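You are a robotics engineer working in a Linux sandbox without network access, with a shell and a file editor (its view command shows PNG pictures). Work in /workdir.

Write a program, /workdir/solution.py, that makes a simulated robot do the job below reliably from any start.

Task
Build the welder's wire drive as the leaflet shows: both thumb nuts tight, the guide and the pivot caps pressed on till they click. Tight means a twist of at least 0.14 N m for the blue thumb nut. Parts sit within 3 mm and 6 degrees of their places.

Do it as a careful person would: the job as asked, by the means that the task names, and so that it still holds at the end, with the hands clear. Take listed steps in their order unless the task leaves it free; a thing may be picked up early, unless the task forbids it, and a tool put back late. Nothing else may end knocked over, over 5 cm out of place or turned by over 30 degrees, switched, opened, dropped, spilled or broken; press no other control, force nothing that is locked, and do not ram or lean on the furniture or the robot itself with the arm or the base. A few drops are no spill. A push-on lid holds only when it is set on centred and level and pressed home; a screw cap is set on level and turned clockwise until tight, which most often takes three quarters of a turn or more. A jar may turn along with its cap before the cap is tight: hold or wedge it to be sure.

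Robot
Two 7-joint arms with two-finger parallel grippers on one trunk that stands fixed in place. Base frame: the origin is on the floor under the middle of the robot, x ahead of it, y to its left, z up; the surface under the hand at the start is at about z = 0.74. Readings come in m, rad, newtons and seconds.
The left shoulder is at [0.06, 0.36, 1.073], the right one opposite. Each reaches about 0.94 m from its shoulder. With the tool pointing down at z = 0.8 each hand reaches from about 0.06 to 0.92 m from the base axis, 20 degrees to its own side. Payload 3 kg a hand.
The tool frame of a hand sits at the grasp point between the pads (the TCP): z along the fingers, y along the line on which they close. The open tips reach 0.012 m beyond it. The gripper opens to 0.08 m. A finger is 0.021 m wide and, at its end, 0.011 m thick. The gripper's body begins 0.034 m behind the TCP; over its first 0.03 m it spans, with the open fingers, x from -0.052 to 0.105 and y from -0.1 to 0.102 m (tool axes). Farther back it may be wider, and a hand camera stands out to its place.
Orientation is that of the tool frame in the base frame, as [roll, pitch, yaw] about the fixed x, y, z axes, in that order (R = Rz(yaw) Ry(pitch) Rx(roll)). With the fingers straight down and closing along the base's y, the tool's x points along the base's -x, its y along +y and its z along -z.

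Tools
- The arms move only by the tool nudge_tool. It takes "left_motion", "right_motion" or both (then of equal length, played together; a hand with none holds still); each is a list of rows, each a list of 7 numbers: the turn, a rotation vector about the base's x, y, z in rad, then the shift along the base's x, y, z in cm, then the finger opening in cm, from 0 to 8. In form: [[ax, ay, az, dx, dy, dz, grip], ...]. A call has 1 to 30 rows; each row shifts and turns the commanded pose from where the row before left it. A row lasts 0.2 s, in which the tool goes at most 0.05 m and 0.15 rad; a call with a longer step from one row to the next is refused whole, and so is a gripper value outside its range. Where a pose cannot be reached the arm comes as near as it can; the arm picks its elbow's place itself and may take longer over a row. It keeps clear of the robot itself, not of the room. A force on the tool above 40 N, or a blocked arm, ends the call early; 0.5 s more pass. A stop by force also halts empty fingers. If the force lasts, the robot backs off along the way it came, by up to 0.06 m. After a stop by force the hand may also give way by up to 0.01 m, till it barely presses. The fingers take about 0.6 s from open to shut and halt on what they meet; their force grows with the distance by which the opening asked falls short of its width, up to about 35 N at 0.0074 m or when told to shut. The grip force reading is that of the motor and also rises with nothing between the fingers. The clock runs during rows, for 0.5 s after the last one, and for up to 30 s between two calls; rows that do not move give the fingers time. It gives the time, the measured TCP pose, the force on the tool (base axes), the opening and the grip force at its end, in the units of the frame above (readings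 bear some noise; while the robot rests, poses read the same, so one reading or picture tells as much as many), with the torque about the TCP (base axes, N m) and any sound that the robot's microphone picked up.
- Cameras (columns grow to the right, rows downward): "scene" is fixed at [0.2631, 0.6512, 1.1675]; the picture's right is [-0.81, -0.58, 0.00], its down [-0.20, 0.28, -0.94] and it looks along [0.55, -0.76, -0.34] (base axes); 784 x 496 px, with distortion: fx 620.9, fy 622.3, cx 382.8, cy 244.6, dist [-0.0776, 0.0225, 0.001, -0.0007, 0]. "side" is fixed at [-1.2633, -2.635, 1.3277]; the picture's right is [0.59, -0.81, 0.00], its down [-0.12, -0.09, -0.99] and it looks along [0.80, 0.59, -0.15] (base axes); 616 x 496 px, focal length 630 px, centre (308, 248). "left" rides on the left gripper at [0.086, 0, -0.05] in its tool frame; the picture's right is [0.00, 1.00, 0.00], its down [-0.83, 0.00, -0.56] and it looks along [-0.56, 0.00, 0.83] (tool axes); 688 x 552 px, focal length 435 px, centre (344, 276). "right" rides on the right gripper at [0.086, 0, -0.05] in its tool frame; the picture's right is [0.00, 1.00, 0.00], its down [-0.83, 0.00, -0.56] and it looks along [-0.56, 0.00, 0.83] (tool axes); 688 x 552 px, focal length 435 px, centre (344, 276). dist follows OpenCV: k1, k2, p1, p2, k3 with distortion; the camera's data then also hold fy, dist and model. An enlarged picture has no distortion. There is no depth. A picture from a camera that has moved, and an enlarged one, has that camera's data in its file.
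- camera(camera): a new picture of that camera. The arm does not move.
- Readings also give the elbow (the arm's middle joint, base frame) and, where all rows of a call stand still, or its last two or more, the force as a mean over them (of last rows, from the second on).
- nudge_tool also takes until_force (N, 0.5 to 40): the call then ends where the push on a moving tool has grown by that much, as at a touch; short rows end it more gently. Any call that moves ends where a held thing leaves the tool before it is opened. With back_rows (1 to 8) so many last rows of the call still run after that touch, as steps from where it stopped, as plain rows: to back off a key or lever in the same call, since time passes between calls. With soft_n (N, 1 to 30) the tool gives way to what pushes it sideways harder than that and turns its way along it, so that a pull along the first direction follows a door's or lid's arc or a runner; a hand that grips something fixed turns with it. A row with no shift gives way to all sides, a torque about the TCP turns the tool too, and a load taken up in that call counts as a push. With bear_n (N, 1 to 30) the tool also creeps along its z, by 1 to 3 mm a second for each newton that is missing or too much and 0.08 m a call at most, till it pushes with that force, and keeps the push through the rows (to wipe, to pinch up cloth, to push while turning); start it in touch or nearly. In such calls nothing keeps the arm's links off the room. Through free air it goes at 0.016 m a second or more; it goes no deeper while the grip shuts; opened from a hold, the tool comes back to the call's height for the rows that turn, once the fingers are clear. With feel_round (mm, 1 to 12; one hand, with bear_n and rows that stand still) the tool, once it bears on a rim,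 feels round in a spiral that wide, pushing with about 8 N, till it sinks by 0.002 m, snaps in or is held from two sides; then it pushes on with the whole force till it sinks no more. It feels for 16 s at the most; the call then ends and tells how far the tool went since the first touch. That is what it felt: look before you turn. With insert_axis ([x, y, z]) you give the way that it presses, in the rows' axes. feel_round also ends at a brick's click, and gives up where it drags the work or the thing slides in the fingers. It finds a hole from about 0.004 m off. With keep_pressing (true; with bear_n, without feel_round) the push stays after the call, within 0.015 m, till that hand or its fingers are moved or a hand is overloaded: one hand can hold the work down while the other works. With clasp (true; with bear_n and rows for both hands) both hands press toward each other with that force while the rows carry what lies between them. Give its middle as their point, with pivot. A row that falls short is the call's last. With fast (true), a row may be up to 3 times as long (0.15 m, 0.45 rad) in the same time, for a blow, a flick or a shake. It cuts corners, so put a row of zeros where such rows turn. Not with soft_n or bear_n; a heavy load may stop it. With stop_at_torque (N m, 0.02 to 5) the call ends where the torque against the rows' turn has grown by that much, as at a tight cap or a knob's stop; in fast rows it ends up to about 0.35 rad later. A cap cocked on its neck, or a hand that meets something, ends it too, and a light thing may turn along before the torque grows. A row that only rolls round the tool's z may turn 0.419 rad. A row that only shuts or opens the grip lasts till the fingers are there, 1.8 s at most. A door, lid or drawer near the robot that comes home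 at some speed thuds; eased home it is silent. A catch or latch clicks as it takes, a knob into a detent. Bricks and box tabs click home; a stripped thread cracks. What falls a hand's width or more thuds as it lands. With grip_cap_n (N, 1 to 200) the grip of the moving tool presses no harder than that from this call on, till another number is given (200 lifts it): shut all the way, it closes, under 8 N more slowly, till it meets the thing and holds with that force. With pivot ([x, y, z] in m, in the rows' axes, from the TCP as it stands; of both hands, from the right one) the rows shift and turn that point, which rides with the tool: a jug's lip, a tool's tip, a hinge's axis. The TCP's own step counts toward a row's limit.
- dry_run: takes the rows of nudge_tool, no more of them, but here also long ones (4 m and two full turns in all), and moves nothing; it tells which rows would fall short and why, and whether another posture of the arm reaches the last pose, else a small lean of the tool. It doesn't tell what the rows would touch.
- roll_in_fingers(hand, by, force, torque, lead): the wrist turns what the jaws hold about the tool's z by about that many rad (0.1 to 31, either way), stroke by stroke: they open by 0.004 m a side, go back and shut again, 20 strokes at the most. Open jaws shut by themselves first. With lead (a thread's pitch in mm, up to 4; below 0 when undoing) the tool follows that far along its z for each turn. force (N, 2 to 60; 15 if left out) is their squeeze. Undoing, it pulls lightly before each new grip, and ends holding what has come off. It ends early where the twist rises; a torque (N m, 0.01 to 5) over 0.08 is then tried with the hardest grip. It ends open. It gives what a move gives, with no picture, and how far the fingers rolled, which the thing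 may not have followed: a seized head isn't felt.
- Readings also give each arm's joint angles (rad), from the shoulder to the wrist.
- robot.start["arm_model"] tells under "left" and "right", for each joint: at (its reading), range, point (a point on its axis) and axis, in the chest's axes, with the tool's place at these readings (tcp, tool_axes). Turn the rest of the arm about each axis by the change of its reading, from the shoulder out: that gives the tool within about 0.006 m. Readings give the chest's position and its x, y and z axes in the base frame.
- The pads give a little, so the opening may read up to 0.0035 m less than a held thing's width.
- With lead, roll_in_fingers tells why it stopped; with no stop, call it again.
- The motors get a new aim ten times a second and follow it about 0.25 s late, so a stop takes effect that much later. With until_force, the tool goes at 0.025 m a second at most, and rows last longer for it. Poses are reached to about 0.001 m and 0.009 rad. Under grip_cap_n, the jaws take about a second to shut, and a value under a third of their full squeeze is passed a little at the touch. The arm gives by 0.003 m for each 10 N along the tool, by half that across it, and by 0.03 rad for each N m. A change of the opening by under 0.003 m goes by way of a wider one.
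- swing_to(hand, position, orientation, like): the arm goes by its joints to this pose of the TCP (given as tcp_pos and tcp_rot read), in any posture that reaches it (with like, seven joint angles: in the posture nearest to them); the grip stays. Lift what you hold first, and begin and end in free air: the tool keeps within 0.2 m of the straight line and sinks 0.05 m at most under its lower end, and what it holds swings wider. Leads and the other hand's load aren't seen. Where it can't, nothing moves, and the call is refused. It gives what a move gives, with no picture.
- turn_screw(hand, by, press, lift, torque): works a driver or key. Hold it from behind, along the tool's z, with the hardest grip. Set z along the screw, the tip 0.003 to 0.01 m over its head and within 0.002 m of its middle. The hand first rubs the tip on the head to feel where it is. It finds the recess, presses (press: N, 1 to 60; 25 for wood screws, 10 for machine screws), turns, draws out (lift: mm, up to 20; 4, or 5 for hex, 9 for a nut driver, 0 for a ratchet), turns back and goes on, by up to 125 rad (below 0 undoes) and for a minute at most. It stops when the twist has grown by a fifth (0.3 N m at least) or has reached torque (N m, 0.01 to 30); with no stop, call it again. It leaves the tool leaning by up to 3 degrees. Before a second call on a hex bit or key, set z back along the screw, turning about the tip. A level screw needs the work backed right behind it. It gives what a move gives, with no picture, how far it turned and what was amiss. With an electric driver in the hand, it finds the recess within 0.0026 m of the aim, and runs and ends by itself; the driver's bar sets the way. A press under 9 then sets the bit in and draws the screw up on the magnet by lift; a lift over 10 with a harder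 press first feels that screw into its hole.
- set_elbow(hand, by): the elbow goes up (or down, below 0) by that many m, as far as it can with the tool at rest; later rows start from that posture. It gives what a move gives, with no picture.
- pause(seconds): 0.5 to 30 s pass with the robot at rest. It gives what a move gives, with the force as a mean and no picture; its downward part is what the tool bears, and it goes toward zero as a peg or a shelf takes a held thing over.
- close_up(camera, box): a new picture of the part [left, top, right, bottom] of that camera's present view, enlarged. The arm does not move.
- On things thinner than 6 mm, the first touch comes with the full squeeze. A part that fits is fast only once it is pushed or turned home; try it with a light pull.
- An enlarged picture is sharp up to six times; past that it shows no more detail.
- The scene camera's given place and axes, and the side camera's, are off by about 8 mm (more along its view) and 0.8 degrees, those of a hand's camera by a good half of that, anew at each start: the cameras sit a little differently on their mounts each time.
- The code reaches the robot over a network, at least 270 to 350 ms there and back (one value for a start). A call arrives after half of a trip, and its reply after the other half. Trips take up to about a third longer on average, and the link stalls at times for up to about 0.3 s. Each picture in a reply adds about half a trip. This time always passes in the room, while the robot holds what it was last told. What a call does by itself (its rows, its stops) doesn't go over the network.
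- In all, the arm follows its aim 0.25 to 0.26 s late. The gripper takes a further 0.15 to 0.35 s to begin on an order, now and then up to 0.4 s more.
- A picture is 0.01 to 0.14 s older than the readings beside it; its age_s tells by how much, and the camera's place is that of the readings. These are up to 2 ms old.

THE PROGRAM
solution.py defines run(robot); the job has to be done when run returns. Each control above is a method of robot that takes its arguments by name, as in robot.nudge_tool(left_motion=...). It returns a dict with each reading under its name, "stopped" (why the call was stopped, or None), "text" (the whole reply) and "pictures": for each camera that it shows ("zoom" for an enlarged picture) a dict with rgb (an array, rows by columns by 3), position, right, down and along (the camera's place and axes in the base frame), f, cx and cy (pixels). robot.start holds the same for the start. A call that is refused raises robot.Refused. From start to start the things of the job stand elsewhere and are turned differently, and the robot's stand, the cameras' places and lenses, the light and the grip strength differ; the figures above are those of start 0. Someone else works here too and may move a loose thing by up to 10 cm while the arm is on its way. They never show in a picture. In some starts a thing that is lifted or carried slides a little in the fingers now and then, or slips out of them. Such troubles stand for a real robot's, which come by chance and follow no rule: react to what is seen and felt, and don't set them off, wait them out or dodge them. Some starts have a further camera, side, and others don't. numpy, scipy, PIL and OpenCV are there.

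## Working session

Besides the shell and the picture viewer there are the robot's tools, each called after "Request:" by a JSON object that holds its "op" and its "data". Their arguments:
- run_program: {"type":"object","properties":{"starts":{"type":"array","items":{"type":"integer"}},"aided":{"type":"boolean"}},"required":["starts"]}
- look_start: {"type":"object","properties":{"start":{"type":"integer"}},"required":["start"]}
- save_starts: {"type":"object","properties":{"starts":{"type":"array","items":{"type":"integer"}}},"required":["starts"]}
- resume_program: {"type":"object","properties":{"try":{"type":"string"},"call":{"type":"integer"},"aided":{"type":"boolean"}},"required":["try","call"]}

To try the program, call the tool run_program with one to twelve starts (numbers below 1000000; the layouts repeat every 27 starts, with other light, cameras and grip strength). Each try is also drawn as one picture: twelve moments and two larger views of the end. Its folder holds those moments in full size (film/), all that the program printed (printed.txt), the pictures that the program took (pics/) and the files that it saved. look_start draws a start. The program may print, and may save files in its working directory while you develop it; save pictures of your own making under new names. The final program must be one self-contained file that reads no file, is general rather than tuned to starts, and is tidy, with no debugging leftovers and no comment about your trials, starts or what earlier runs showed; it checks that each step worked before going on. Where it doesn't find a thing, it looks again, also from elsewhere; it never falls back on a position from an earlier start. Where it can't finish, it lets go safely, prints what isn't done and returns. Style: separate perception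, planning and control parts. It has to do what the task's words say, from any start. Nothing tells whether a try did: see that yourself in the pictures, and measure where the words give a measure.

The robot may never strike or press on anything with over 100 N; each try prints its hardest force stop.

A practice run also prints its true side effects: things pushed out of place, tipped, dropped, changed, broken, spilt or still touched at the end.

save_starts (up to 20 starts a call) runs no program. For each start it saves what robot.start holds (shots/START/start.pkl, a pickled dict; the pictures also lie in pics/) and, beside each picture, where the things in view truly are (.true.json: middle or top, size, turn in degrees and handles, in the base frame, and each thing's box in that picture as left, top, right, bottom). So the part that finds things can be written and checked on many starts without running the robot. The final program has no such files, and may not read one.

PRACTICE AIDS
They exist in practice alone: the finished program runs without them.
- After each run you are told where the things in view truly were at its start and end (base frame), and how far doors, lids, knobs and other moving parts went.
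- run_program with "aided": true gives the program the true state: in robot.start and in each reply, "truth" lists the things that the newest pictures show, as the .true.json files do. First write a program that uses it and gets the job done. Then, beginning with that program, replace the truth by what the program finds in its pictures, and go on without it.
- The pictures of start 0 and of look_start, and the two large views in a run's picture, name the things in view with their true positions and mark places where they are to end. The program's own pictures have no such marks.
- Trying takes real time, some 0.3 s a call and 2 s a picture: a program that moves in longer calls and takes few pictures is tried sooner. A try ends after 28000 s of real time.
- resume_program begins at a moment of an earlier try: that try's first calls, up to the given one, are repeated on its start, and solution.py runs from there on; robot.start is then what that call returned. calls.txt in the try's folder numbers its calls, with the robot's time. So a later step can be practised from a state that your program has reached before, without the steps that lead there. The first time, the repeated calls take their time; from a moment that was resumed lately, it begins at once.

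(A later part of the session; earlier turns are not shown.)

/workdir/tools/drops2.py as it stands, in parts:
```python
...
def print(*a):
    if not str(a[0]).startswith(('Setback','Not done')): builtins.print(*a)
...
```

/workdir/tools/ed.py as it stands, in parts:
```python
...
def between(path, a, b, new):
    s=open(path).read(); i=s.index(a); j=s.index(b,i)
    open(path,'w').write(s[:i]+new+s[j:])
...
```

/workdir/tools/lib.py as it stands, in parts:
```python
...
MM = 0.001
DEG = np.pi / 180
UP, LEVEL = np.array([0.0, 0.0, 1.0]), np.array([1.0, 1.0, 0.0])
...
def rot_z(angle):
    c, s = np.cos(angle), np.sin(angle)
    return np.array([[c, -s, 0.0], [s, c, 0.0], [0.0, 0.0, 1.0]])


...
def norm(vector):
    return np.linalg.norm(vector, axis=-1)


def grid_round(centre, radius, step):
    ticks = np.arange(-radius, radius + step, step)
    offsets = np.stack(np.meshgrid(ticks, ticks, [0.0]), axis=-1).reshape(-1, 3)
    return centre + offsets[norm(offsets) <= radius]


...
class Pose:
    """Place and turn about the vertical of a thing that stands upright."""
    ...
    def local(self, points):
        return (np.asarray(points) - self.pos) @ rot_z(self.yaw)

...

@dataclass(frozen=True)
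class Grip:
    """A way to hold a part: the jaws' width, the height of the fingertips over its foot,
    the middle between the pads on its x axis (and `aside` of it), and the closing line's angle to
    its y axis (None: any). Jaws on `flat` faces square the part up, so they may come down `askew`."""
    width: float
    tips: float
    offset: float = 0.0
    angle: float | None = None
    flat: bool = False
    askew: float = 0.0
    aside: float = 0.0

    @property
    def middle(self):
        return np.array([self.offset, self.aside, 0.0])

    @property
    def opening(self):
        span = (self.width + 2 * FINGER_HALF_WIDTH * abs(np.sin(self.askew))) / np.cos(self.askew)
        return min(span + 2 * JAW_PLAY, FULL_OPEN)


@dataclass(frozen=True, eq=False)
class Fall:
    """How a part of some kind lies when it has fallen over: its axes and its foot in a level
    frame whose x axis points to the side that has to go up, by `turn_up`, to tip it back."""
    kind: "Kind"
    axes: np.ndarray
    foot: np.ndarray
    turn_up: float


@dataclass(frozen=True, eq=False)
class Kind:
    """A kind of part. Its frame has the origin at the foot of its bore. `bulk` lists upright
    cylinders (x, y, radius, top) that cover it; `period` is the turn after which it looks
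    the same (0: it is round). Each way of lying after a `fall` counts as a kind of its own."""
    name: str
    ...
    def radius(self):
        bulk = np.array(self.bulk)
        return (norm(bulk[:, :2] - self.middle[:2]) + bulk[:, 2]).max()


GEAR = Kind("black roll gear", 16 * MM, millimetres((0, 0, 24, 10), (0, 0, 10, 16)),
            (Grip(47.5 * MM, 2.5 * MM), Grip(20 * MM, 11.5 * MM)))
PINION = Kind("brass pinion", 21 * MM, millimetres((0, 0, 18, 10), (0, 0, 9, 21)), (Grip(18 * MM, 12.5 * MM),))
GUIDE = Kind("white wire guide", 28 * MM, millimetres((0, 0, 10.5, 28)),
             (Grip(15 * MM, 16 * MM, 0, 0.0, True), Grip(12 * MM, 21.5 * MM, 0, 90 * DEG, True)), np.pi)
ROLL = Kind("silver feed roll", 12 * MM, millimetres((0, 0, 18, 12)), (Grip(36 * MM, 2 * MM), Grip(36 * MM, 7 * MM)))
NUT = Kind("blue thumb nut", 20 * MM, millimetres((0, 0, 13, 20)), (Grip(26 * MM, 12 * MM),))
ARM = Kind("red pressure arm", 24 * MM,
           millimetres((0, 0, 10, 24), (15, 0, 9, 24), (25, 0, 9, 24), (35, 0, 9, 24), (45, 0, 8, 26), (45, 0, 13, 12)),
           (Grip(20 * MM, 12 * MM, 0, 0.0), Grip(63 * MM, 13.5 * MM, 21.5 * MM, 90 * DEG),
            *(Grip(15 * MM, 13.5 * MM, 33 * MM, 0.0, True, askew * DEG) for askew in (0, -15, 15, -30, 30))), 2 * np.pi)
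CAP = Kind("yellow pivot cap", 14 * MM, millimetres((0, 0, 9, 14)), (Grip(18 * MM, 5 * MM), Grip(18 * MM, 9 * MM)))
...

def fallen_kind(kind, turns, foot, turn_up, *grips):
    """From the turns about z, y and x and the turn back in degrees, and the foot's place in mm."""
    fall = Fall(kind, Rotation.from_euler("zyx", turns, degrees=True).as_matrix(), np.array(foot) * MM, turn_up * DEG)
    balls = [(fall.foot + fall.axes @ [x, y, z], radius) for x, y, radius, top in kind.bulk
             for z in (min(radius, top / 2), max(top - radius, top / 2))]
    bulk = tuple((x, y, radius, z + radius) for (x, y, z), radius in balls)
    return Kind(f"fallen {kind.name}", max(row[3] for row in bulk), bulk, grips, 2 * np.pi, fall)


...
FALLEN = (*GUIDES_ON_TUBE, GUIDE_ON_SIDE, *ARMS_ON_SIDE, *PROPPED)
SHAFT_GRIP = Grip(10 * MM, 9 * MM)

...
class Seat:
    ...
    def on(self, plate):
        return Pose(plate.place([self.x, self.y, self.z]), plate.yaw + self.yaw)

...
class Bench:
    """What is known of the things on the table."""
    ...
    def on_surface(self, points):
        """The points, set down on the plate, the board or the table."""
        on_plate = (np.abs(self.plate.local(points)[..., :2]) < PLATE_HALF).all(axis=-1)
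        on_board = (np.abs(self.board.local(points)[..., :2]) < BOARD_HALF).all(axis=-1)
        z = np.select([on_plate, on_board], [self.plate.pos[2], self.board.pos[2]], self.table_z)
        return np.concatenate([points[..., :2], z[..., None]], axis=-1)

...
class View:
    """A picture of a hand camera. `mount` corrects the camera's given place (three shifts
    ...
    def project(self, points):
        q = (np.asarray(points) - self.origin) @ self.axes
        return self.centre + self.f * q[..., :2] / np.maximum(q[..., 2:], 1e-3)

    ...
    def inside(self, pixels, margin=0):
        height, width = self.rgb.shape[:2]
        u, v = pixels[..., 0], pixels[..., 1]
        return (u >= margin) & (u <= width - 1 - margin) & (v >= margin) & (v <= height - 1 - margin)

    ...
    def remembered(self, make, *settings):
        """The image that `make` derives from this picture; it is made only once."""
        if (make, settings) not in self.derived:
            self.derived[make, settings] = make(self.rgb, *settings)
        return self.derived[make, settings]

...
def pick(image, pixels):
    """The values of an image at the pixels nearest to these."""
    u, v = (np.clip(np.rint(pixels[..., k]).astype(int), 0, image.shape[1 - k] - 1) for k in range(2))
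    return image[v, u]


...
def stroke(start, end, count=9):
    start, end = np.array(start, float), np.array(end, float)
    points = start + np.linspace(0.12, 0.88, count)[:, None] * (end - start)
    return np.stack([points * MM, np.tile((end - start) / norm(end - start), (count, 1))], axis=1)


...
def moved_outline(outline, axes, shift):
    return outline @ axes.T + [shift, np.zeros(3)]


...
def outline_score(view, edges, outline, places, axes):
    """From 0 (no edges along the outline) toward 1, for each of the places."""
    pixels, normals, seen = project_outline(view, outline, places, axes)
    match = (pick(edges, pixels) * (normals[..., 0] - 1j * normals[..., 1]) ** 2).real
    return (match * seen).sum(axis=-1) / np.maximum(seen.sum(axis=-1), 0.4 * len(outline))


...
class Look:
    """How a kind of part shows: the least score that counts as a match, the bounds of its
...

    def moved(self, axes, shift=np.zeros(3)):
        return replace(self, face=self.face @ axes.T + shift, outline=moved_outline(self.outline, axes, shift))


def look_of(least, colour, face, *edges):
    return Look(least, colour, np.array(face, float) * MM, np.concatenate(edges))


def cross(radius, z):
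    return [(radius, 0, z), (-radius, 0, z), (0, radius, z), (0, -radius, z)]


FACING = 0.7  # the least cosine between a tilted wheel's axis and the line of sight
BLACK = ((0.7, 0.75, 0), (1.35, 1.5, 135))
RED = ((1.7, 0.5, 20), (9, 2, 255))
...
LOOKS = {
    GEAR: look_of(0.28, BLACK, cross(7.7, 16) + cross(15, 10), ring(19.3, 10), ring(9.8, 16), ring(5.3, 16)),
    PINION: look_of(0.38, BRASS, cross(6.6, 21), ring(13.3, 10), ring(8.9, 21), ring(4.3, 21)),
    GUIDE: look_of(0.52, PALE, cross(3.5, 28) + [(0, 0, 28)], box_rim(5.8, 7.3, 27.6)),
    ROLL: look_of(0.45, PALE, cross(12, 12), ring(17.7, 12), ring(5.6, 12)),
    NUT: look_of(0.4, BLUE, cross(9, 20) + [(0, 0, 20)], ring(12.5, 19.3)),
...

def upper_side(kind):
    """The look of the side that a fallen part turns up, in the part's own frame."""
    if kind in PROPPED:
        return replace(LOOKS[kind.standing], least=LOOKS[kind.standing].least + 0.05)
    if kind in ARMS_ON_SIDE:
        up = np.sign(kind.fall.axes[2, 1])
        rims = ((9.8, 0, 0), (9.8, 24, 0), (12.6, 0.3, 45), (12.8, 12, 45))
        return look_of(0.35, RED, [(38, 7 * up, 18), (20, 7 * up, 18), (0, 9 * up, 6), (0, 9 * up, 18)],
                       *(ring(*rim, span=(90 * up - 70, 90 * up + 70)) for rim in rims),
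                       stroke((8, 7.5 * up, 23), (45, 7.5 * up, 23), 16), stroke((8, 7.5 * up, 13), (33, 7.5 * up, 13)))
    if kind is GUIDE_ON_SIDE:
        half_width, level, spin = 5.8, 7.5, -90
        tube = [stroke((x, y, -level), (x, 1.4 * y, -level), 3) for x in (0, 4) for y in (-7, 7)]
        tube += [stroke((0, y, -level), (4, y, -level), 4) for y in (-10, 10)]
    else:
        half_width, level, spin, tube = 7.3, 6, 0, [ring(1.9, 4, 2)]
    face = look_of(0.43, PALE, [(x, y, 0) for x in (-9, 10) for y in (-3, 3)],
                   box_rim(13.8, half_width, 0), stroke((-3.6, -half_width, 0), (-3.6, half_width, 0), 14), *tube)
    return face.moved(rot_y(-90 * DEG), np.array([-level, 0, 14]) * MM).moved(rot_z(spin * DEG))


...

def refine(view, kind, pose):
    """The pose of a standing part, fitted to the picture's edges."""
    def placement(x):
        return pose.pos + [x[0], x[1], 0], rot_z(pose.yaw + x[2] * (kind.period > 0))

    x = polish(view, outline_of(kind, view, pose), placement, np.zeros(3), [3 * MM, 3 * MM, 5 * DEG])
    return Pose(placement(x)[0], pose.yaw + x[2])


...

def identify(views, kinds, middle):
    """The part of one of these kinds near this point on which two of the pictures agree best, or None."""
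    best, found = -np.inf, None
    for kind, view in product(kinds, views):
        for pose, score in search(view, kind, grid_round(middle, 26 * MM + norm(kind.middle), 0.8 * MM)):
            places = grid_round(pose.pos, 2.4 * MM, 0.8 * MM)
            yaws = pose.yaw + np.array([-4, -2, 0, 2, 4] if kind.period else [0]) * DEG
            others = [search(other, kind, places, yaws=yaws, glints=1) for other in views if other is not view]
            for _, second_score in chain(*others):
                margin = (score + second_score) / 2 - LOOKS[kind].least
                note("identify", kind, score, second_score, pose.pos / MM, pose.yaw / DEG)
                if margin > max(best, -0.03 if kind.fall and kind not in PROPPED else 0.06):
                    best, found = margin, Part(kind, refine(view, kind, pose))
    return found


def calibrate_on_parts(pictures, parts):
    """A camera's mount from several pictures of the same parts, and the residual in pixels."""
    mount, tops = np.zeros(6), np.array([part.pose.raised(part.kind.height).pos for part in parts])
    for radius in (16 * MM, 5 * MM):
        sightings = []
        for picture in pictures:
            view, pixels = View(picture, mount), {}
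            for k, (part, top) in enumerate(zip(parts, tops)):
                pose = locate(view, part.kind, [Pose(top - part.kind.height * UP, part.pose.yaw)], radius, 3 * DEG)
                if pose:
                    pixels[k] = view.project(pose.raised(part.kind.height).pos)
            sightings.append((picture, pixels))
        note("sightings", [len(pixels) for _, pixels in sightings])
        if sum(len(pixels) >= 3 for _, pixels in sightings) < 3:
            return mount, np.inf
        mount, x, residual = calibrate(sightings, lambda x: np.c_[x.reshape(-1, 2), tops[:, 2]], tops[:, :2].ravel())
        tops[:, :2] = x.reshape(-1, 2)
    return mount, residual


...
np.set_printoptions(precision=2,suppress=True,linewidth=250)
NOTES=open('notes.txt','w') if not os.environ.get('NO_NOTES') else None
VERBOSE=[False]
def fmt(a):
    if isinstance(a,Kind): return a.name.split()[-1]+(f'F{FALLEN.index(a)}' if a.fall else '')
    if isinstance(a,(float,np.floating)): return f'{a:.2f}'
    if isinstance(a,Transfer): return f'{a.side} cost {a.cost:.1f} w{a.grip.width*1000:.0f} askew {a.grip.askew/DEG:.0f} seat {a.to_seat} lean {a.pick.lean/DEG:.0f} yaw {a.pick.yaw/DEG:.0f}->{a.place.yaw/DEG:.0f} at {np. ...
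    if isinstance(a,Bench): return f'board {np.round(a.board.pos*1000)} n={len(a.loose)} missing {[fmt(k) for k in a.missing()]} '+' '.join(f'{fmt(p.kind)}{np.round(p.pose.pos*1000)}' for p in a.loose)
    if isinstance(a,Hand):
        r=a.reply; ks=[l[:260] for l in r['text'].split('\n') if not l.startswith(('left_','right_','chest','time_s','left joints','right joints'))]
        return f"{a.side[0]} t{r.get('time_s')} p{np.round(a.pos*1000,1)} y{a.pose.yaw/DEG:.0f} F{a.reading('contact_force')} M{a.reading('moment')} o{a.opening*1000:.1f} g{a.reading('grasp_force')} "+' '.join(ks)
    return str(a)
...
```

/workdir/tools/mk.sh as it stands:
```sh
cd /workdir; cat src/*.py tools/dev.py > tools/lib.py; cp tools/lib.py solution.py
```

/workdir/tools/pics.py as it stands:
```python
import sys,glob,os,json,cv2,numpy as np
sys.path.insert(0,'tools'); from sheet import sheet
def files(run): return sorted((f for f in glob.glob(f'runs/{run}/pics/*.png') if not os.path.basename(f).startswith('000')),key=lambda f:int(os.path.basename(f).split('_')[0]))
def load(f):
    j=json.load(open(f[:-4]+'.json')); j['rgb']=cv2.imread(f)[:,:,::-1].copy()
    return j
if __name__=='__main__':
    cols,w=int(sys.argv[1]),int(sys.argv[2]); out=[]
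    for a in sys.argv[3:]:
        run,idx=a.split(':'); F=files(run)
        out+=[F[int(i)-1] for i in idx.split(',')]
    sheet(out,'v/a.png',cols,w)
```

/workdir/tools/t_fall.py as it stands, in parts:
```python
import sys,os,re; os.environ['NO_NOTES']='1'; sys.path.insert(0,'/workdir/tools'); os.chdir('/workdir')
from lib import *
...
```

Request:
{"op": "run_program", "data": {"starts": [303,304,305,306,307,308,309,310,311,312], "aided": true}}

```text
start 303: the program ran to its end; ended at 431 s after 188 calls; force stops 0; side effects: none; picture: runs/039_start303/film.png
truly, at the start (base frame, m): drive plate middle [0.785, 0.165, 0.787], turned -154.0 degrees; brass pinion middle [0.627, -0.205, 0.77], turned 5.0 degrees; black roll gear middle [0.623, -0.089, 0.768], turned 155.0 degrees; silver feed roll middle [0.667, -0.267, 0.766], turned 103.0 degrees; red pressure arm middle [0.812, -0.053, 0.773], turned 14.0 degrees; black roll gear middle [0.72, -0.113, 0.768], turned 177.0 degrees; silver feed roll middle [0.719, -0.264, 0.766], turned -83.0 degrees; red pressure arm middle [0.844, -0.234, 0.773], turned 110.0 degrees; blue thumb nut middle [0.793, -0.258, 0.77], turned 100.0 degrees; yellow pivot cap middle [0.711, -0.203, 0.767], turned -112.0 degrees; blue thumb nut middle [0.756, -0.173, 0.77], turned -83.0 degrees; yellow pivot cap middle [0.796, -0.173, 0.767], turned -81.0 degrees; white wire guide middle [0.772, -0.1, 0.774], turned 44.0 degrees; drive parts board middle [0.728, -0.172, 0.75], turned -83.0 degrees
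truly, at the end (base frame, m): drive plate middle [0.785, 0.165, 0.787], turned -154.0 degrees; brass pinion middle [0.627, -0.205, 0.77], turned 5.0 degrees; black roll gear middle [0.59, -0.046, 0.759], turned -22.0 degrees; silver feed roll middle [0.667, -0.267, 0.766], turned 103.0 degrees; red pressure arm middle [0.903, 0.351, 0.752], turned 169.0 degrees; black roll gear middle [0.677, 0.179, 0.794], turned -76.0 degrees; silver feed roll middle [0.719, -0.264, 0.766], turned -83.0 degrees; red pressure arm middle [0.844, -0.234, 0.773], turned 110.0 degrees; blue thumb nut middle [0.662, -0.042, 0.752], turned -52.0 degrees; yellow pivot cap middle [0.774, 0.551, 0.749], turned -1.0 degrees; blue thumb nut middle [0.584, -0.143, 0.752], turned 94.0 degrees; yellow pivot cap middle [0.664, 0.082, 0.747], turned 78.0 degrees; white wire guide middle [0.826, 0.167, 0.8], turned 152.0 degrees; drive parts board middle [0.728, -0.172, 0.75], turned -83.0 degrees
8 [('nut', 66), ('guide', 0), ('cap', 0), ('gear', 0), ('gear', 31), ('cap', 90), ('nut', 70), ('arm', 178)]

start 304: the program ran to its end; ended at 472 s after 205 calls; force stops 0; side effects: none; picture: runs/039_start304/film.png
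truly, at the start (base frame, m): drive plate middle [0.759, 0.238, 0.787], turned 63.0 degrees; brass pinion middle [0.647, -0.113, 0.77], turned 151.0 degrees; black roll gear middle [0.669, -0.046, 0.768], turned -105.0 degrees; silver feed roll middle [0.604, -0.229, 0.766], turned 5.0 degrees; red pressure arm middle [0.837, -0.101, 0.773], turned -105.0 degrees; black roll gear middle [0.746, -0.067, 0.768], turned -105.0 degrees; silver feed roll middle [0.686, -0.232, 0.766], turned -105.0 degrees; red pressure arm middle [0.809, -0.207, 0.773], turned -105.0 degrees; blue thumb nut middle [0.706, -0.13, 0.77], turned 40.0 degrees; yellow pivot cap middle [0.74, -0.177, 0.767], turned 28.0 degrees; blue thumb nut middle [0.767, -0.132, 0.77], turned 126.0 degrees; yellow pivot cap middle [0.732, -0.266, 0.767], turned 123.0 degrees; white wire guide middle [0.667, -0.176, 0.774], turned -29.0 degrees; drive parts board middle [0.729, -0.15, 0.75], turned -105.0 degrees
truly, at the end (base frame, m): drive plate middle [0.759, 0.238, 0.787], turned 63.0 degrees; brass pinion middle [0.763, 0.035, 0.75], turned 7.0 degrees; black roll gear middle [0.832, 0.508, 0.748], turned 14.0 degrees; silver feed roll middle [0.594, 0.009, 0.746], turned -159.0 degrees; red pressure arm middle [0.837, -0.101, 0.773], turned -105.0 degrees; black roll gear middle [0.746, 0.243, 0.794], turned 65.0 degrees; silver feed roll middle [0.684, -0.013, 0.766], turned 110.0 degrees; red pressure arm middle [0.809, -0.207, 0.773], turned -105.0 degrees; blue thumb nut middle [0.689, -0.317, 0.75], turned -135.0 degrees; yellow pivot cap middle [0.765, -0.035, 0.767], turned 174.0 degrees; blue thumb nut middle [0.59, -0.022, 0.75], turned -82.0 degrees; yellow pivot cap middle [0.732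, -0.266, 0.767], turned 123.0 degrees; white wire guide middle [0.858, 0.343, 0.749], turned 57.0 degrees; drive parts board middle [0.729, -0.15, 0.75], turned -105.0 degrees
9 [('gear', 0), ('roll', 0), ('gear', 0), ('cap', 0), ('guide', 90), ('pinion', 0), ('roll', 0), ('nut', 0), ('nut', 0)]

start 305: the program ran to its end; ended at 385 s after 178 calls; force stops 0; side effects: none; picture: runs/039_start305/film.png
truly, at the start (base frame, m): drive plate middle [0.771, 0.165, 0.787], turned -139.0 degrees; brass pinion middle [0.632, -0.127, 0.77], turned -102.0 degrees; black roll gear middle [0.656, -0.04, 0.768], turned -102.0 degrees; silver feed roll middle [0.614, -0.21, 0.766], turned -102.0 degrees; red pressure arm middle [0.739, -0.029, 0.773], turned 167.0 degrees; black roll gear middle [0.717, -0.087, 0.768], turned 105.0 degrees; silver feed roll middle [0.682, -0.225, 0.766], turned -102.0 degrees; red pressure arm middle [0.828, -0.153, 0.773], turned -90.0 degrees; blue thumb nut middle [0.691, -0.139, 0.77], turned -102.0 degrees; yellow pivot cap middle [0.751, -0.201, 0.767], turned -102.0 degrees; blue thumb nut middle [0.796, -0.237, 0.77], turned -89.0 degrees; yellow pivot cap middle [0.74, -0.248, 0.767], turned -102.0 degrees; white wire guide middle [0.841, -0.078, 0.774], turned -132.0 degrees; drive parts board middle [0.721, -0.141, 0.75], turned -102.0 degrees
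truly, at the end (base frame, m): drive plate middle [0.771, 0.165, 0.787], turned -139.0 degrees; brass pinion middle [0.632, -0.127, 0.77], turned -102.0 degrees; black roll gear middle [0.637, 0.375, 0.748], turned -53.0 degrees; silver feed roll middle [0.57, -0.182, 0.758], turned 78.0 degrees; red pressure arm middle [0.541, 0.085, 0.752], turned -168.0 degrees; black roll gear middle [0.614, -0.253, 0.764], turned -67.0 degrees; silver feed roll middle [0.792, 0.161, 0.792], turned 20.0 degrees; red pressure arm middle [0.828, -0.153, 0.773], turned -90.0 degrees; blue thumb nut middle [0.833, -0.199, 0.77], turned 50.0 degrees; yellow pivot cap middle [0.751, -0.201, 0.767], turned -102.0 degrees; blue thumb nut middle [0.796, -0.236, 0.77], turned -89.0 degrees; yellow pivot cap middle [0.719, -0.227, 0.767], turned -107.0 degrees; white wire guide middle [0.667, 0.115, 0.749], turned 135.0 degrees; drive parts board middle [0.721, -0.141, 0.75], turned -102.0 degrees
8 [('roll', 90), ('cap', 0), ('gear', 54), ('nut', 1), ('gear', 180), ('guide', 90), ('roll', 0), ('arm', 90)]

start 306: the program ran to its end; ended at 505 s after 215 calls; force stops 0; side effects: wd roll1 on the floor; picture: runs/039_start306/film.png
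truly, at the start (base frame, m): drive plate middle [0.654, 0.286, 0.787], turned -78.0 degrees; brass pinion middle [0.608, 0.005, 0.77], turned -53.0 degrees; black roll gear middle [0.6, 0.092, 0.768], turned -102.0 degrees; silver feed roll middle [0.624, -0.095, 0.766], turned -87.0 degrees; red pressure arm middle [0.797, 0.081, 0.773], turned -87.0 degrees; black roll gear middle [0.699, 0.084, 0.768], turned -87.0 degrees; silver feed roll middle [0.684, -0.101, 0.766], turned 10.0 degrees; red pressure arm middle [0.799, -0.067, 0.773], turned 96.0 degrees; blue thumb nut middle [0.694, 0.024, 0.77], turned 10.0 degrees; yellow pivot cap middle [0.724, -0.036, 0.767], turned -170.0 degrees; blue thumb nut middle [0.782, 0.005, 0.77], turned -38.0 degrees; yellow pivot cap middle [0.757, -0.098, 0.767], turned -87.0 degrees; white wire guide middle [0.735, 0.035, 0.774], turned -63.0 degrees; drive parts board middle [0.709, -0.001, 0.75], turned -87.0 degrees
truly, at the end (base frame, m): drive plate middle [0.654, 0.286, 0.787], turned -78.0 degrees; brass pinion middle [0.606, 0.198, 0.796], turned 93.0 degrees; black roll gear middle [0.6, 0.092, 0.768], turned -102.0 degrees; silver feed roll middle [0.626, -0.124, 0.766], turned 107.0 degrees; red pressure arm middle [0.797, 0.081, 0.773], turned -87.0 degrees; black roll gear middle [0.807, 0.329, 0.748], turned 86.0 degrees; silver feed roll middle [-0.211, 1.149, 0.018], turned -75.0 degrees; red pressure arm middle [0.799, -0.067, 0.773], turned 96.0 degrees; blue thumb nut middle [0.704, 0.345, 0.753], turned -23.0 degrees; yellow pivot cap middle [0.713, -0.164, 0.747], turned 2.0 degrees; blue thumb nut middle [0.796, 0.147, 0.75], turned 145.0 degrees; yellow pivot cap middle [0.636, 0.308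, 0.793], turned 0.0 degrees; white wire guide middle [0.824, -0.159, 0.747], turned -30.0 degrees
9 [('cap', 180), ('nut', 180), ('roll', 0), ('nut', 90), ('gear', 0), ('guide', 90), ('gear', 0), ('cap', 0), ('pinion', 0)]

start 307: the program ran to its end; ended at 554 s after 241 calls; force stops 0; side effects: none; picture: runs/039_start307/film.png
truly, at the start (base frame, m): drive plate middle [0.772, 0.313, 0.787], turned -151.0 degrees; brass pinion middle [0.667, -0.096, 0.77], turned 153.0 degrees; black roll gear middle [0.653, 0.01, 0.768], turned -77.0 degrees; silver feed roll middle [0.688, -0.161, 0.766], turned -77.0 degrees; red pressure arm middle [0.828, 0.042, 0.773], turned -77.0 degrees; black roll gear middle [0.731, 0.028, 0.768], turned -77.0 degrees; silver feed roll middle [0.805, -0.149, 0.766], turned 129.0 degrees; red pressure arm middle [0.853, -0.065, 0.773], turned -77.0 degrees; blue thumb nut middle [0.789, -0.081, 0.77], turned -168.0 degrees; yellow pivot cap middle [0.781, 0.058, 0.767], turned -43.0 degrees; blue thumb nut middle [0.783, -0.025, 0.77], turned -69.0 degrees; yellow pivot cap middle [0.876, -0.129, 0.767], turned 34.0 degrees; white wire guide middle [0.735, -0.101, 0.774], turned -5.0 degrees; drive parts board middle [0.755, -0.053, 0.75], turned -77.0 degrees
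truly, at the end (base frame, m): drive plate middle [0.772, 0.313, 0.787], turned -151.0 degrees; brass pinion middle [0.612, 0.499, 0.75], turned -65.0 degrees; black roll gear middle [0.561, 0.166, 0.748], turned -96.0 degrees; silver feed roll middle [0.788, 0.309, 0.792], turned 57.0 degrees; red pressure arm middle [0.834, 0.226, 0.752], turned -88.0 degrees; black roll gear middle [0.736, 0.426, 0.764], turned 29.0 degrees; silver feed roll middle [0.805, -0.149, 0.766], turned 129.0 degrees; red pressure arm middle [0.679, 0.082, 0.761], turned 64.0 degrees; blue thumb nut middle [0.691, 0.361, 0.798], turned -45.0 degrees; yellow pivot cap middle [0.603, 0.286, 0.747], turned -42.0 degrees; blue thumb nut middle [0.793, -0.198, 0.752], turned 126.0 degrees; yellow pivot cap middle [0.698, -0.271, 0.747], turned 142.0 degrees; white wire guide middle [0.719, 0.269, 0.8], turned 117.0 degrees
11 [('nut', 65), ('gear', 90), ('pinion', 0), ('guide', 0), ('arm', 90), ('nut', 65), ('cap', 180), ('arm', 153), ('gear', 180), ('cap', 0), ('roll', 0)]

start 308: the program ran to its end; ended at 587 s after 260 calls; force stops 0; side effects: none; picture: runs/039_start308/film.png
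truly, at the start (base frame, m): drive plate middle [0.668, 0.254, 0.787], turned -94.0 degrees; brass pinion middle [0.617, -0.09, 0.77], turned 34.0 degrees; black roll gear middle [0.639, 0.024, 0.768], turned -94.0 degrees; silver feed roll middle [0.64, -0.165, 0.766], turned 43.0 degrees; red pressure arm middle [0.821, 0.021, 0.773], turned 77.0 degrees; black roll gear middle [0.715, 0.033, 0.768], turned -121.0 degrees; silver feed roll middle [0.69, -0.107, 0.766], turned 55.0 degrees; red pressure arm middle [0.807, -0.107, 0.773], turned -94.0 degrees; blue thumb nut middle [0.701, -0.048, 0.77], turned -93.0 degrees; yellow pivot cap middle [0.819, -0.175, 0.767], turned -162.0 degrees; blue thumb nut middle [0.745, -0.073, 0.77], turned -94.0 degrees; yellow pivot cap middle [0.772, -0.012, 0.767], turned -6.0 degrees; white wire guide middle [0.651, -0.043, 0.774], turned 23.0 degrees; drive parts board middle [0.718, -0.066, 0.75], turned -94.0 degrees
truly, at the end (base frame, m): drive plate middle [0.668, 0.254, 0.787], turned -94.0 degrees; brass pinion middle [0.777, 0.035, 0.77], turned 149.0 degrees; black roll gear middle [0.749, 0.391, 0.748], turned 80.0 degrees; silver feed roll middle [0.885, 0.169, 0.746], turned 72.0 degrees; red pressure arm middle [0.838, 0.377, 0.752], turned -170.0 degrees; black roll gear middle [0.698, -0.19, 0.768], turned 89.0 degrees; silver feed roll middle [0.707, 0.105, 0.746], turned 153.0 degrees; red pressure arm middle [0.753, 0.439, 0.752], turned 22.0 degrees; blue thumb nut middle [0.715, 0.412, 0.75], turned -179.0 degrees; yellow pivot cap middle [0.81, -0.362, 0.747], turned -70.0 degrees; blue thumb nut middle [0.623, 0.27, 0.798], turned 4.0 degrees; yellow pivot cap middle [0.852, 0.228, 0.747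], turned 45.0 degrees; white wire guide middle [0.818, -0.296, 0.747], turned -109.0 degrees
12 [('arm', 112), ('arm', 178), ('gear', 0), ('cap', 180), ('nut', 180), ('nut', 65), ('roll', 180), ('gear', 0), ('cap', 0), ('roll', 0), ('pinion', 0), ('guide', 90)]

start 309: the program ran to its end; ended at 599 s after 257 calls; force stops 0; side effects: none; picture: runs/039_start309/film.png
truly, at the start (base frame, m): drive plate middle [0.682, 0.294, 0.787], turned -28.0 degrees; brass pinion middle [0.621, -0.033, 0.77], turned -104.0 degrees; black roll gear middle [0.641, 0.061, 0.768], turned 32.0 degrees; silver feed roll middle [0.61, -0.129, 0.766], turned -47.0 degrees; red pressure arm middle [0.817, 0.003, 0.773], turned -104.0 degrees; black roll gear middle [0.725, 0.035, 0.768], turned -104.0 degrees; silver feed roll middle [0.669, -0.132, 0.766], turned -104.0 degrees; red pressure arm middle [0.791, -0.104, 0.773], turned -104.0 degrees; blue thumb nut middle [0.699, -0.022, 0.77], turned 108.0 degrees; yellow pivot cap middle [0.738, -0.109, 0.767], turned -104.0 degrees; blue thumb nut middle [0.76, -0.168, 0.77], turned 78.0 degrees; yellow pivot cap middle [0.761, -0.055, 0.767], turned -136.0 degrees; white wire guide middle [0.689, -0.079, 0.774], turned -143.0 degrees; drive parts board middle [0.71, -0.049, 0.75], turned -104.0 degrees
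truly, at the end (base frame, m): drive plate middle [0.682, 0.294, 0.787], turned -28.0 degrees; brass pinion middle [0.763, 0.458, 0.754], turned 115.0 degrees; black roll gear middle [0.816, -0.172, 0.764], turned -178.0 degrees; silver feed roll middle [0.78, -0.408, 0.746], turned 108.0 degrees; red pressure arm middle [0.628, -0.124, 0.772], turned -66.0 degrees; black roll gear middle [0.86, 0.235, 0.748], turned -140.0 degrees; silver feed roll middle [0.835, 0.284, 0.746], turned -169.0 degrees; red pressure arm middle [0.821, 0.35, 0.753], turned -35.0 degrees; blue thumb nut middle [0.578, -0.162, 0.753], turned -14.0 degrees; yellow pivot cap middle [0.767, 0.12, 0.747], turned 118.0 degrees; blue thumb nut middle [0.829, 0.133, 0.753], turned 142.0 degrees; yellow pivot cap middle [0.677, 0.21, 0.795], turned -142.0 degrees; white wire guide middle [0.764, -0.068, 0.774], turned -126.0 degrees
12 [('roll', 0), ('nut', 90), ('nut', 77), ('cap', 90), ('gear', 55), ('gear', 0), ('cap', 0), ('roll', 0), ('arm', 0), ('arm', 90), ('pinion', 129), ('guide', 0)]

start 310: the program ran to its end; ended at 492 s after 216 calls; force stops 0; side effects: none; picture: runs/039_start310/film.png
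truly, at the start (base frame, m): drive plate middle [0.733, 0.184, 0.787], turned 52.0 degrees; brass pinion middle [0.694, -0.221, 0.77], turned -59.0 degrees; black roll gear middle [0.659, -0.083, 0.768], turned -75.0 degrees; silver feed roll middle [0.806, -0.13, 0.766], turned -167.0 degrees; red pressure arm middle [0.818, -0.042, 0.773], turned 14.0 degrees; black roll gear middle [0.736, -0.062, 0.768], turned -75.0 degrees; silver feed roll middle [0.768, -0.234, 0.766], turned -75.0 degrees; red pressure arm middle [0.861, -0.151, 0.773], turned -75.0 degrees; blue thumb nut middle [0.739, -0.175, 0.77], turned 108.0 degrees; yellow pivot cap middle [0.791, -0.18, 0.767], turned 24.0 degrees; blue thumb nut middle [0.816, -0.223, 0.77], turned 108.0 degrees; yellow pivot cap middle [0.886, -0.214, 0.767], turned 131.0 degrees; white wire guide middle [0.688, -0.145, 0.774], turned 160.0 degrees; drive parts board middle [0.764, -0.142, 0.75], turned -75.0 degrees
truly, at the end (base frame, m): 
6 [('gear', 28), ('roll', 180), ('nut', 180), ('arm', 112), ('nut', 0), ('pinion', 0)]

start 311: the program ran to its end; ended at 503 s after 207 calls; force stops 0; side effects: wd pinion on the floor; picture: runs/039_start311/film.png
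truly, at the start (base frame, m): drive plate middle [0.727, 0.303, 0.787], turned 99.0 degrees; brass pinion middle [0.674, -0.004, 0.77], turned 173.0 degrees; black roll gear middle [0.68, 0.077, 0.768], turned -118.0 degrees; silver feed roll middle [0.593, -0.075, 0.766], turned -118.0 degrees; red pressure arm middle [0.852, -0.02, 0.773], turned -117.0 degrees; black roll gear middle [0.782, 0.035, 0.768], turned -148.0 degrees; silver feed roll middle [0.655, -0.108, 0.766], turned -118.0 degrees; red pressure arm middle [0.794, -0.093, 0.773], turned -43.0 degrees; blue thumb nut middle [0.669, -0.063, 0.77], turned 71.0 degrees; yellow pivot cap middle [0.718, -0.098, 0.767], turned -47.0 degrees; blue thumb nut middle [0.737, -0.056, 0.77], turned -118.0 degrees; yellow pivot cap middle [0.732, -0.008, 0.767], turned 102.0 degrees; white wire guide middle [0.756, -0.178, 0.774], turned -49.0 degrees; drive parts board middle [0.715, -0.038, 0.75], turned -118.0 degrees
truly, at the end (base frame, m): drive plate middle [0.727, 0.303, 0.787], turned 99.0 degrees; black roll gear middle [0.539, 0.289, 0.748], turned 33.0 degrees; silver feed roll middle [0.709, 0.305, 0.792], turned -154.0 degrees; red pressure arm middle [0.852, -0.02, 0.773], turned -117.0 degrees; black roll gear middle [0.548, 0.37, 0.748], turned 124.0 degrees; silver feed roll middle [0.691, 0.459, 0.758], turned 9.0 degrees; red pressure arm middle [0.791, -0.09, 0.773], turned -44.0 degrees; blue thumb nut middle [0.587, 0.214, 0.75], turned 25.0 degrees; yellow pivot cap middle [0.815, -0.211, 0.747], turned -95.0 degrees; blue thumb nut middle [0.731, -0.24, 0.75], turned -68.0 degrees; white wire guide middle [0.756, -0.178, 0.774], turned -49.0 degrees
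9 [('gear', 180), ('roll', 180), ('roll', 90), ('cap', 180), ('gear', 180), ('nut', 180), ('arm', 0), ('nut', 0), ('arm', 0)]

start 312: the program ran to its end; ended at 356 s after 157 calls; force stops 0; side effects: none; picture: runs/039_start312/film.png
truly, at the start (base frame, m): drive plate middle [0.738, 0.274, 0.787], turned -20.0 degrees; brass pinion middle [0.644, -0.162, 0.77], turned -120.0 degrees; black roll gear middle [0.648, -0.073, 0.768], turned -64.0 degrees; silver feed roll middle [0.641, -0.223, 0.766], turned -29.0 degrees; red pressure arm middle [0.848, -0.126, 0.773], turned 51.0 degrees; black roll gear middle [0.743, -0.088, 0.768], turned -94.0 degrees; silver feed roll middle [0.711, -0.247, 0.766], turned -141.0 degrees; red pressure arm middle [0.832, -0.213, 0.773], turned -94.0 degrees; blue thumb nut middle [0.734, -0.157, 0.77], turned -115.0 degrees; yellow pivot cap middle [0.767, -0.271, 0.767], turned 162.0 degrees; blue thumb nut middle [0.782, -0.188, 0.77], turned 164.0 degrees; yellow pivot cap middle [0.642, -0.27, 0.767], turned 75.0 degrees; white wire guide middle [0.792, -0.131, 0.774], turned -94.0 degrees; drive parts board middle [0.743, -0.173, 0.75], turned -94.0 degrees
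truly, at the end (base frame, m): drive plate middle [0.738, 0.274, 0.787], turned -20.0 degrees; brass pinion middle [0.645, -0.163, 0.77], turned -127.0 degrees; black roll gear middle [0.675, -0.086, 0.768], turned -64.0 degrees; silver feed roll middle [0.627, 0.388, 0.746], turned 110.0 degrees; red pressure arm middle [0.848, -0.126, 0.773], turned 51.0 degrees; black roll gear middle [0.659, 0.235, 0.794], turned -19.0 degrees; silver feed roll middle [0.769, 0.065, 0.746], turned -33.0 degrees; red pressure arm middle [0.832, -0.213, 0.773], turned -94.0 degrees; yellow pivot cap middle [0.767, -0.271, 0.767], turned 162.0 degrees; blue thumb nut middle [0.782, -0.188, 0.77], turned 164.0 degrees; yellow pivot cap middle [0.642, -0.27, 0.767], turned 75.0 degrees; white wire guide middle [0.637, 0.148, 0.747], turned 56.0 degrees; drive parts board middle [0.743, -0.173, 0.75], turned -94.0 degrees
7 [('gear', 0), ('roll', 0), ('nut', 180), ('roll', 0), ('gear', 180), ('guide', 90), ('pinion', 0)]
```

```bash
cd /workdir && python3 - <<'E'
import sys; sys.path.insert(0,'tools'); from ed import *
between(A,'''@dataclass(frozen=True, eq=False)
class Fall:''','''@dataclass(frozen=True, eq=False)
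class Kind:''','''@dataclass(frozen=True)
class Solid:
    """An upright piece of a part, in mm: a rectangle round a point of the part's x axis, grown by a radius."""
    radius: float
    low: float
    high: float
    x: float = 0.0
    half: tuple = (0.0, 0.0)
    toothed: bool = False

    def farthest(self, ways):
        """The points of its cross-section that lie farthest along these level ways."""
        return [self.x, 0] + np.sign(ways) * self.half + self.radius * ways / np.maximum(norm(ways), 1e-9)[..., None]

    def extent(self, way):
        return self.farthest(way[:2]) @ way[:2] + max(self.low * way[2], self.high * way[2])

    def encloses(self, points):
        beyond = np.abs(points[..., :2] - [self.x, 0]) - self.half
        gap = norm(np.maximum(beyond, 0)) + np.minimum(beyond.max(axis=-1), 0) - self.radius
        return np.maximum(gap, np.maximum(self.low - points[..., 2], points[..., 2] - self.high)) < -0.25


@dataclass(frozen=True, eq=False)
class Fall:
    """How a part of some kind lies when it has fallen over: its axes and its foot in a level frame
    under its middle, whose x axis points to the side that has to go up, by `turn_up`, to tip it back."""
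    kind: "Kind"
    axes: np.ndarray
    foot: np.ndarray
    turn_up: float

    @property
    def upside_down(self):
        return self.axes[2, 2] < -0.99


''')
between(A,'''def fallen_kind(kind, turns''','''SHAFT_GRIP =''','''SOLIDS = {  # a bore counts as a solid within the others
    GEAR: (Solid(23.5, 0, 10, toothed=True), Solid(19.3, 0, 10), Solid(9.8, 10, 16), Solid(5.3, 0, 16)),
    PINION: (Solid(17.5, 0, 10, toothed=True), Solid(13.3, 0, 10), Solid(8.9, 10, 21), Solid(4.3, 0, 21)),
    GUIDE: (Solid(0, 0, 10.4, half=(5.8, 7.3)), Solid(0, 10.4, 27.8, half=(5.8, 7.3)), Solid(0, 14.2, 17.8, half=(10, 1.8))),
    ROLL: (Solid(17.8, 0, 12), Solid(5.6, 0, 12)),
    NUT: (Solid(12.6, 8, 19.7), Solid(8.9, 0, 8), Solid(3.3, 0, 4)),
    ARM: (Solid(9.8, 0, 24), Solid(4.2, 0, 24), Solid(7.4, 13, 23, 22.5, (22.5, 0)),
          Solid(12.7, 0, 12, 45), Solid(3.8, 23, 26, 45)),
    CAP: (Solid(8.9, 0, 13.6), Solid(4.2, 0, 9)),
}


def extent(kind, way):
    """How far an upright part reaches from its origin along this way."""
    return max(solid.extent(way) for solid in SOLIDS[kind]) * MM


def fallen_kind(kind, spin, tilt, turn_up, *pinches, period=2 * np.pi):
    """A part that is turned about its own axis and then tilted, in degrees. Each pinch gives the jaws' width,
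    the part's point (x, z) between them and their shifts along the level x, in mm, and their angle."""
    axes = Rotation.from_euler("zy", (spin, tilt), degrees=True).as_matrix()
    high, low = (np.array([extent(kind, sign * way) for way in axes]) for sign in (1, -1))
    foot, height = np.r_[(low - high)[:2] / 2, low[2]], high[2] + low[2]
    balls = [(foot + axes @ [x, y, z], radius) for x, y, radius, top in kind.bulk
             for z in (min(radius, top / 2), max(top - radius, top / 2))]
    bulk = tuple((x, y, radius, min(z + radius, height)) for (x, y, z), radius in balls)
    grips = []
    for width, point, shifts, angle in pinches:
        x, y, z = foot + axes @ np.insert(point, 1, 0) * MM
        grips += [Grip(width * MM, max(2.5 * MM, z - 8 * MM), x + shift * MM, angle and angle * DEG, aside=y)
                  for shift in shifts]
    return Kind(f"fallen {kind.name}", height, bulk, tuple(grips), period, Fall(kind, axes, foot, turn_up * DEG))


def fallen_round(kind, tilt, turn_up):
    """A round part is taken across its widest piece; one that lies nearly level, from any side."""
    solid, level = SOLIDS[kind][0], not 20 < tilt < 160
    waist = kind.grips[0].width / MM, (0, (solid.low + solid.high) / 2)
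    pinches = [(*waist, (0,), None)] * level + [(*waist, (3, 7, 10), 0)] * (tilt < 180)
    return fallen_kind(kind, 0, tilt, turn_up, *pinches, period=2 * np.pi * (tilt < 180))


END_TO_END = (30, (0, 14), (0,), 90)
BOSS, ROLLER = (20, (0, 12), (0,), 0), (26, (45, 6), (0,), 0)
FALLEN = (
    *(fallen_kind(GUIDE, spin, tilt, turn_up, (width, (0, 14), (shift,), 0), END_TO_END)
      for spin, tilt, turn_up, width, shift in ((0, 73.5, 66, 15, 11), (0, 90, 76, 15, 18), (0, 112, 40, 15, 8),
                                                (90, 90, 76, 12, 18))),
    fallen_kind(GUIDE, 0, 180, 75, (15, (0, 7), (0,), 0), period=np.pi),
    *(fallen_kind(ARM, sign * spin, tilt, turn_up, (63, (21.5, 18), (9,), 0), (span, (0, 12), (0,), 90))
      for sign in (-1, 1) for spin, tilt, turn_up, span in ((86.2, 90, 66, 25), (92.7, 112, 35, 28))),
    fallen_kind(ARM, 90, 180, 75, (68, (24, 4), (0,), 0), (20, (0, 6), (0,), 90)),
    *(fallen_kind(ARM, spin, tilt, 0, BOSS, ROLLER) for spin in (0, 180) for tilt in (13, 19, 25)),
    *(fallen_round(kind, tilt, 0) for kind in (GEAR, PINION, ROLL) for tilt in range(17, 60, 10)),
    *(fallen_round(*way) for way in ((GEAR, 90, 55), (GEAR, 180, 88), (PINION, 90, 60), (PINION, 129, 80),
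                                     (PINION, 180, 70), (ROLL, 90, 55), (NUT, 65, 50), (NUT, 90, 72), (NUT, 180, 72),
                                     (CAP, 90, 65), (CAP, 180, 70))))
''')
between(B,'''def upper_side(kind):''','''def refine(view''','''CORES = {GEAR: cross(15, 5), PINION: cross(10, 5) + cross(6, 17), GUIDE: cross(3, 4) + cross(3, 24), ROLL: cross(12, 6),
         NUT: cross(8, 15) + cross(5, 4), ARM: cross(6.5, 5) + [(0, 6, 20), (0, -6, 20), (18, 0, 18), (30, 0, 18)],
         CAP: cross(5.5, 7)}
LOOKS |= {kind: Look(0.3, LOOKS[kind.standing].colour, kind.fall.foot + np.array(CORES[kind.standing]) * MM @ kind.fall.axes.T, None)
          for kind in FALLEN}


def rim_of(solid, z):
    """Rows of (point, tangent) round a solid, evenly spaced."""
    angle = (np.arange(361) + 0.5) * DEG
    loop = solid.farthest(np.column_stack([np.cos(angle), np.sin(angle)]))
    length = np.r_[0, np.cumsum(norm(np.diff(loop, axis=0)))]
    marks = np.arange(EDGE_STEP / 2, length[-1], EDGE_STEP)
    at, ahead = (np.column_stack([np.interp(marks + lead, length, values) for values in (*loop.T, 0 * length + z)])
                 for lead in (0, 0.01))
    return np.stack([at * MM, (ahead - at) / norm(ahead - at)[:, None]], axis=1)


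@cache
def visible_edges(kind, eye):
    """The edges of an upright part that show from this direction."""
    eye, pieces = np.array(eye) / norm(eye), []
    for solid in SOLIDS[kind]:
        ways = [[-eye[1], eye[0]], [eye[1], -eye[0]]] if solid.radius else list(product((-1, 1), repeat=2))
        pieces += [rim_of(solid, z) for z in (solid.low, solid.high) if not solid.toothed]
        pieces += [stroke((*xy, solid.low), (*xy, solid.high), int((solid.high - solid.low) / EDGE_STEP))
                   for xy in solid.farthest(np.array(ways))]
    edges = np.concatenate(pieces)
    rays = edges[:, :1] / MM + np.geomspace(0.7, 60, 20)[:, None] * eye
    hidden = np.any([solid.encloses(rays) for solid in SOLIDS[kind]], axis=(0, 2))
    return edges[~hidden & (np.abs(edges[:, 1] @ eye) < 0.9)]


def whole_outline(kind, view, pose):
    """All the edges of a part that show in this view."""
    axes, foot = (kind.fall.axes, kind.fall.foot) if kind.fall else (np.eye(3), np.zeros(3))
    eye = pose.local(view.origin) @ axes
    return moved_outline(visible_edges(kind.standing, tuple(np.rint(10 * eye / norm(eye)))), axes, foot)


def outline_of(kind, view, pose):
    return whole_outline(kind, view, pose) if kind.fall else LOOKS[kind].outline


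def search(view, kind, places, count=1, yaws=None, glints=0):
    """The best poses of a kind of part among these places of its foot, with their scores.
    So many points of its face may have another colour than its own as `glints` allows."""
    look = LOOKS[kind]
    top = np.median(look.face[:, 2]) * UP
    places = places[view.inside(view.project(places + top))]
    if not len(places):
        return []
    middle = places.mean(axis=0)
    mask, edges, scale = view.remembered(colour_mask, look.colour), view.edges(middle), view.scale(middle)
    busy = cv2.blur(np.float32(np.abs(edges) > 0.35), (int(26 * MM * scale),) * 2) > 0.01
    tinted = cv2.blur(np.float32(mask), (int(18 * MM * scale),) * 2) > 0.2
    places = places[pick(busy & tinted, view.project(places + top))]
    if yaws is None:
        yaws = np.arange(0, max(kind.period, 1e-3), 2 * MM / kind.radius)
    tiles = np.rint((places - middle) @ [1, 0, 0] / TILE) * 100 + np.rint((places - middle) @ [0, 1, 0] / TILE)
    rows = [np.zeros((0, 5))]
    for tile, yaw in product(np.unique(tiles * bool(kind.fall)), yaws):
        kept, axes = places[tiles * bool(kind.fall) == tile], rot_z(yaw)
        misses = np.zeros(len(kept))
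        for point in look.face @ axes.T:
            pixels = view.project(kept + point)
            misses += (pick(mask, pixels) == 0) & view.inside(pixels)
            kept, misses = kept[misses <= glints], misses[misses <= glints]
        if len(kept):
            outline = outline_of(kind, view, Pose(kept.mean(axis=0), yaw))
            kept = kept[outline_score(view, edges, outline[::5], kept, axes) > 0.3 * look.least]
            rows.append(np.c_[kept, np.full(len(kept), yaw), outline_score(view, edges, outline, kept, axes)])
    rows, found = np.concatenate(rows), []
    while len(rows) and len(found) < count:
        best = rows[rows[:, 4].argmax()]
        found.append((Pose(best[:3], best[3]), best[4]))
        rows = rows[norm(rows[:, :2] - best[:2]) > 17 * MM]
    return found


''')
sub(B,"FACING = 0.7  # the least cosine between a tilted wheel's axis and the line of sight\n","EDGE_STEP, TILE = 1.8, 70 * MM\n")
between(B,'''def identify(views''','''def calibrate_on_parts''','''def agreement(views, kind, pose, sight):
    """Slides a part that one picture shows along this line of sight, to where all of the pictures show it best.
    Gives its pose there, each picture's score, and the length of the edges that they were tried on."""
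    places = (grid_round(pose.pos, 1.7 * MM, 0.8 * MM)[:, None] + np.linspace(-12, 12, 25)[:, None] * MM * sight).reshape(-1, 3)
    outlines = [whole_outline(kind, view, pose) for view in views]
    yaws = pose.yaw + np.array([-4, -2, 0, 2, 4] if kind.period else [0]) * DEG
    scores = np.array([[outline_score(view, view.edges(pose.pos), outline, places, rot_z(yaw))
                        for view, outline in zip(views, outlines)] for yaw in yaws])
    turn, place = np.unravel_index(scores.sum(axis=1).argmax(), (len(yaws), len(places)))
    return Pose(places[place], yaws[turn]), scores[turn, :, place], np.array([len(outline) for outline in outlines])


def candidates(views, kinds, middle, levels):
    for kind, view, level in product(kinds, views, levels):
        for pose, _ in search(view, kind, grid_round(np.r_[middle[:2], level], 26 * MM + norm(kind.middle), 0.8 * MM)):
            sight = view.origin - pose.pos
            yield kind, *agreement(views, kind, pose, sight / norm(sight))


''')
s=open(B).read()
i=s.index("\n    def moved(self, axes"); j=s.index("\n\ndef look_of")
open(B,'w').write(s[:i]+s[j:])
E
sed -i "s/(f'F{FALLEN.index(a)}' if a.fall else '')/(f'F{round(np.arccos(np.clip(a.fall.axes[2,2],-1,1))\/DEG)}'+('s%d'%round(np.arctan2(a.fall.axes[1,0],a.fall.axes[1,1])\/DEG) if abs(a.fall.axes[1,1]-1)>1e-3 else '') if a.fall else '')/" tools/dev.py
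sh tools/mk.sh; cp final/solution.py solution.py
cat > tools/tset.py <<'E'
import sys,os,re,glob,time; os.environ['NO_NOTES']='1'; sys.path.insert(0,'/workdir/tools'); os.chdir('/workdir')
from lib import *
from pics import files,load
BYNAME={k.name:k for k in LOOKS if not k.fall}
def cases():
    out=[]
    for d in sorted(glob.glob('runs/038_*')+glob.glob('runs/039_*')):
        D=pickle.load(open(d+'/cases.pkl','rb')); F=files(os.path.basename(d))
        for c in D['cases']:
            c.update(F=F,mounts=D['mounts'],run=d[-3:],bench=Bench(Pose(*D['plate']),Pose(*D['board'])),kind=BYNAME[c['truth']['name']]); out.append(c)
    return out
def views(c,key='close'): return [View(load(c['F'][i-1]),c['mounts'][s]) for i,s in c[key]]
def tilt(k): return np.arccos(np.clip(k.fall.axes[2,2],-1,1))/DEG if k.fall else 0
def tile(v,p,kind,pose,rad=0.03,S=260,text=''):
    uv=v.project(p); r=rad*v.scale(p); k=S/2/r; M=np.float32([[k,0,S/2-uv[0]*k],[0,k,S/2-uv[1]*k]])
    im=cv2.warpAffine(v.rgb,M,(S,S),flags=cv2.INTER_CUBIC)[:,:,::-1].copy()
    if pose:
        for q in v.project(pose.place(whole_outline(kind,v,pose)[:,0])): cv2.circle(im,tuple(np.int32(M@np.r_[q,1])),1,(0,255,0),-1)
    cv2.putText(im,text,(3,16),0,0.55,(0,0,255),2)
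    return im
def save(out,cols=6):
    while len(out)%cols: out.append(out[0]*0)
    cv2.imwrite('v/a.png',np.vstack([np.hstack(out[k:k+cols]) for k in range(0,len(out),cols)]))
E
cat > tools/t_id.py <<'E'
from tset import *
from multiprocessing import Pool
C=cases()
def one(n):
    c=C[n]; V=views(c); t=time.time()
    levels=np.unique(c['bench'].on_surface(grid_round(c['middle'],35*MM,5*MM))[:,2])
    kinds=[k for k in LOOKS if k.standing is c['kind']]
    return [(list(LOOKS).index(k),p.pos,p.yaw,s,l) for k,p,s,l in candidates(V,kinds,c['middle'],levels)],time.time()-t
if __name__=='__main__':
    with Pool(2) as P: R=P.map(one,range(len(C)),1)
    pickle.dump(R,open('/tmp/cand.pkl','wb')); print(len(C),np.mean([r[1] for r in R]),max(r[1] for r in R))
E
time OMP_NUM_THREADS=1 OPENBLAS_NUM_THREADS=1 python3 tools/t_id.py
```

```text
Still running in the background as job /tmp/bash_jobs.1000/d19c5512afd2 (pid 10300).
```

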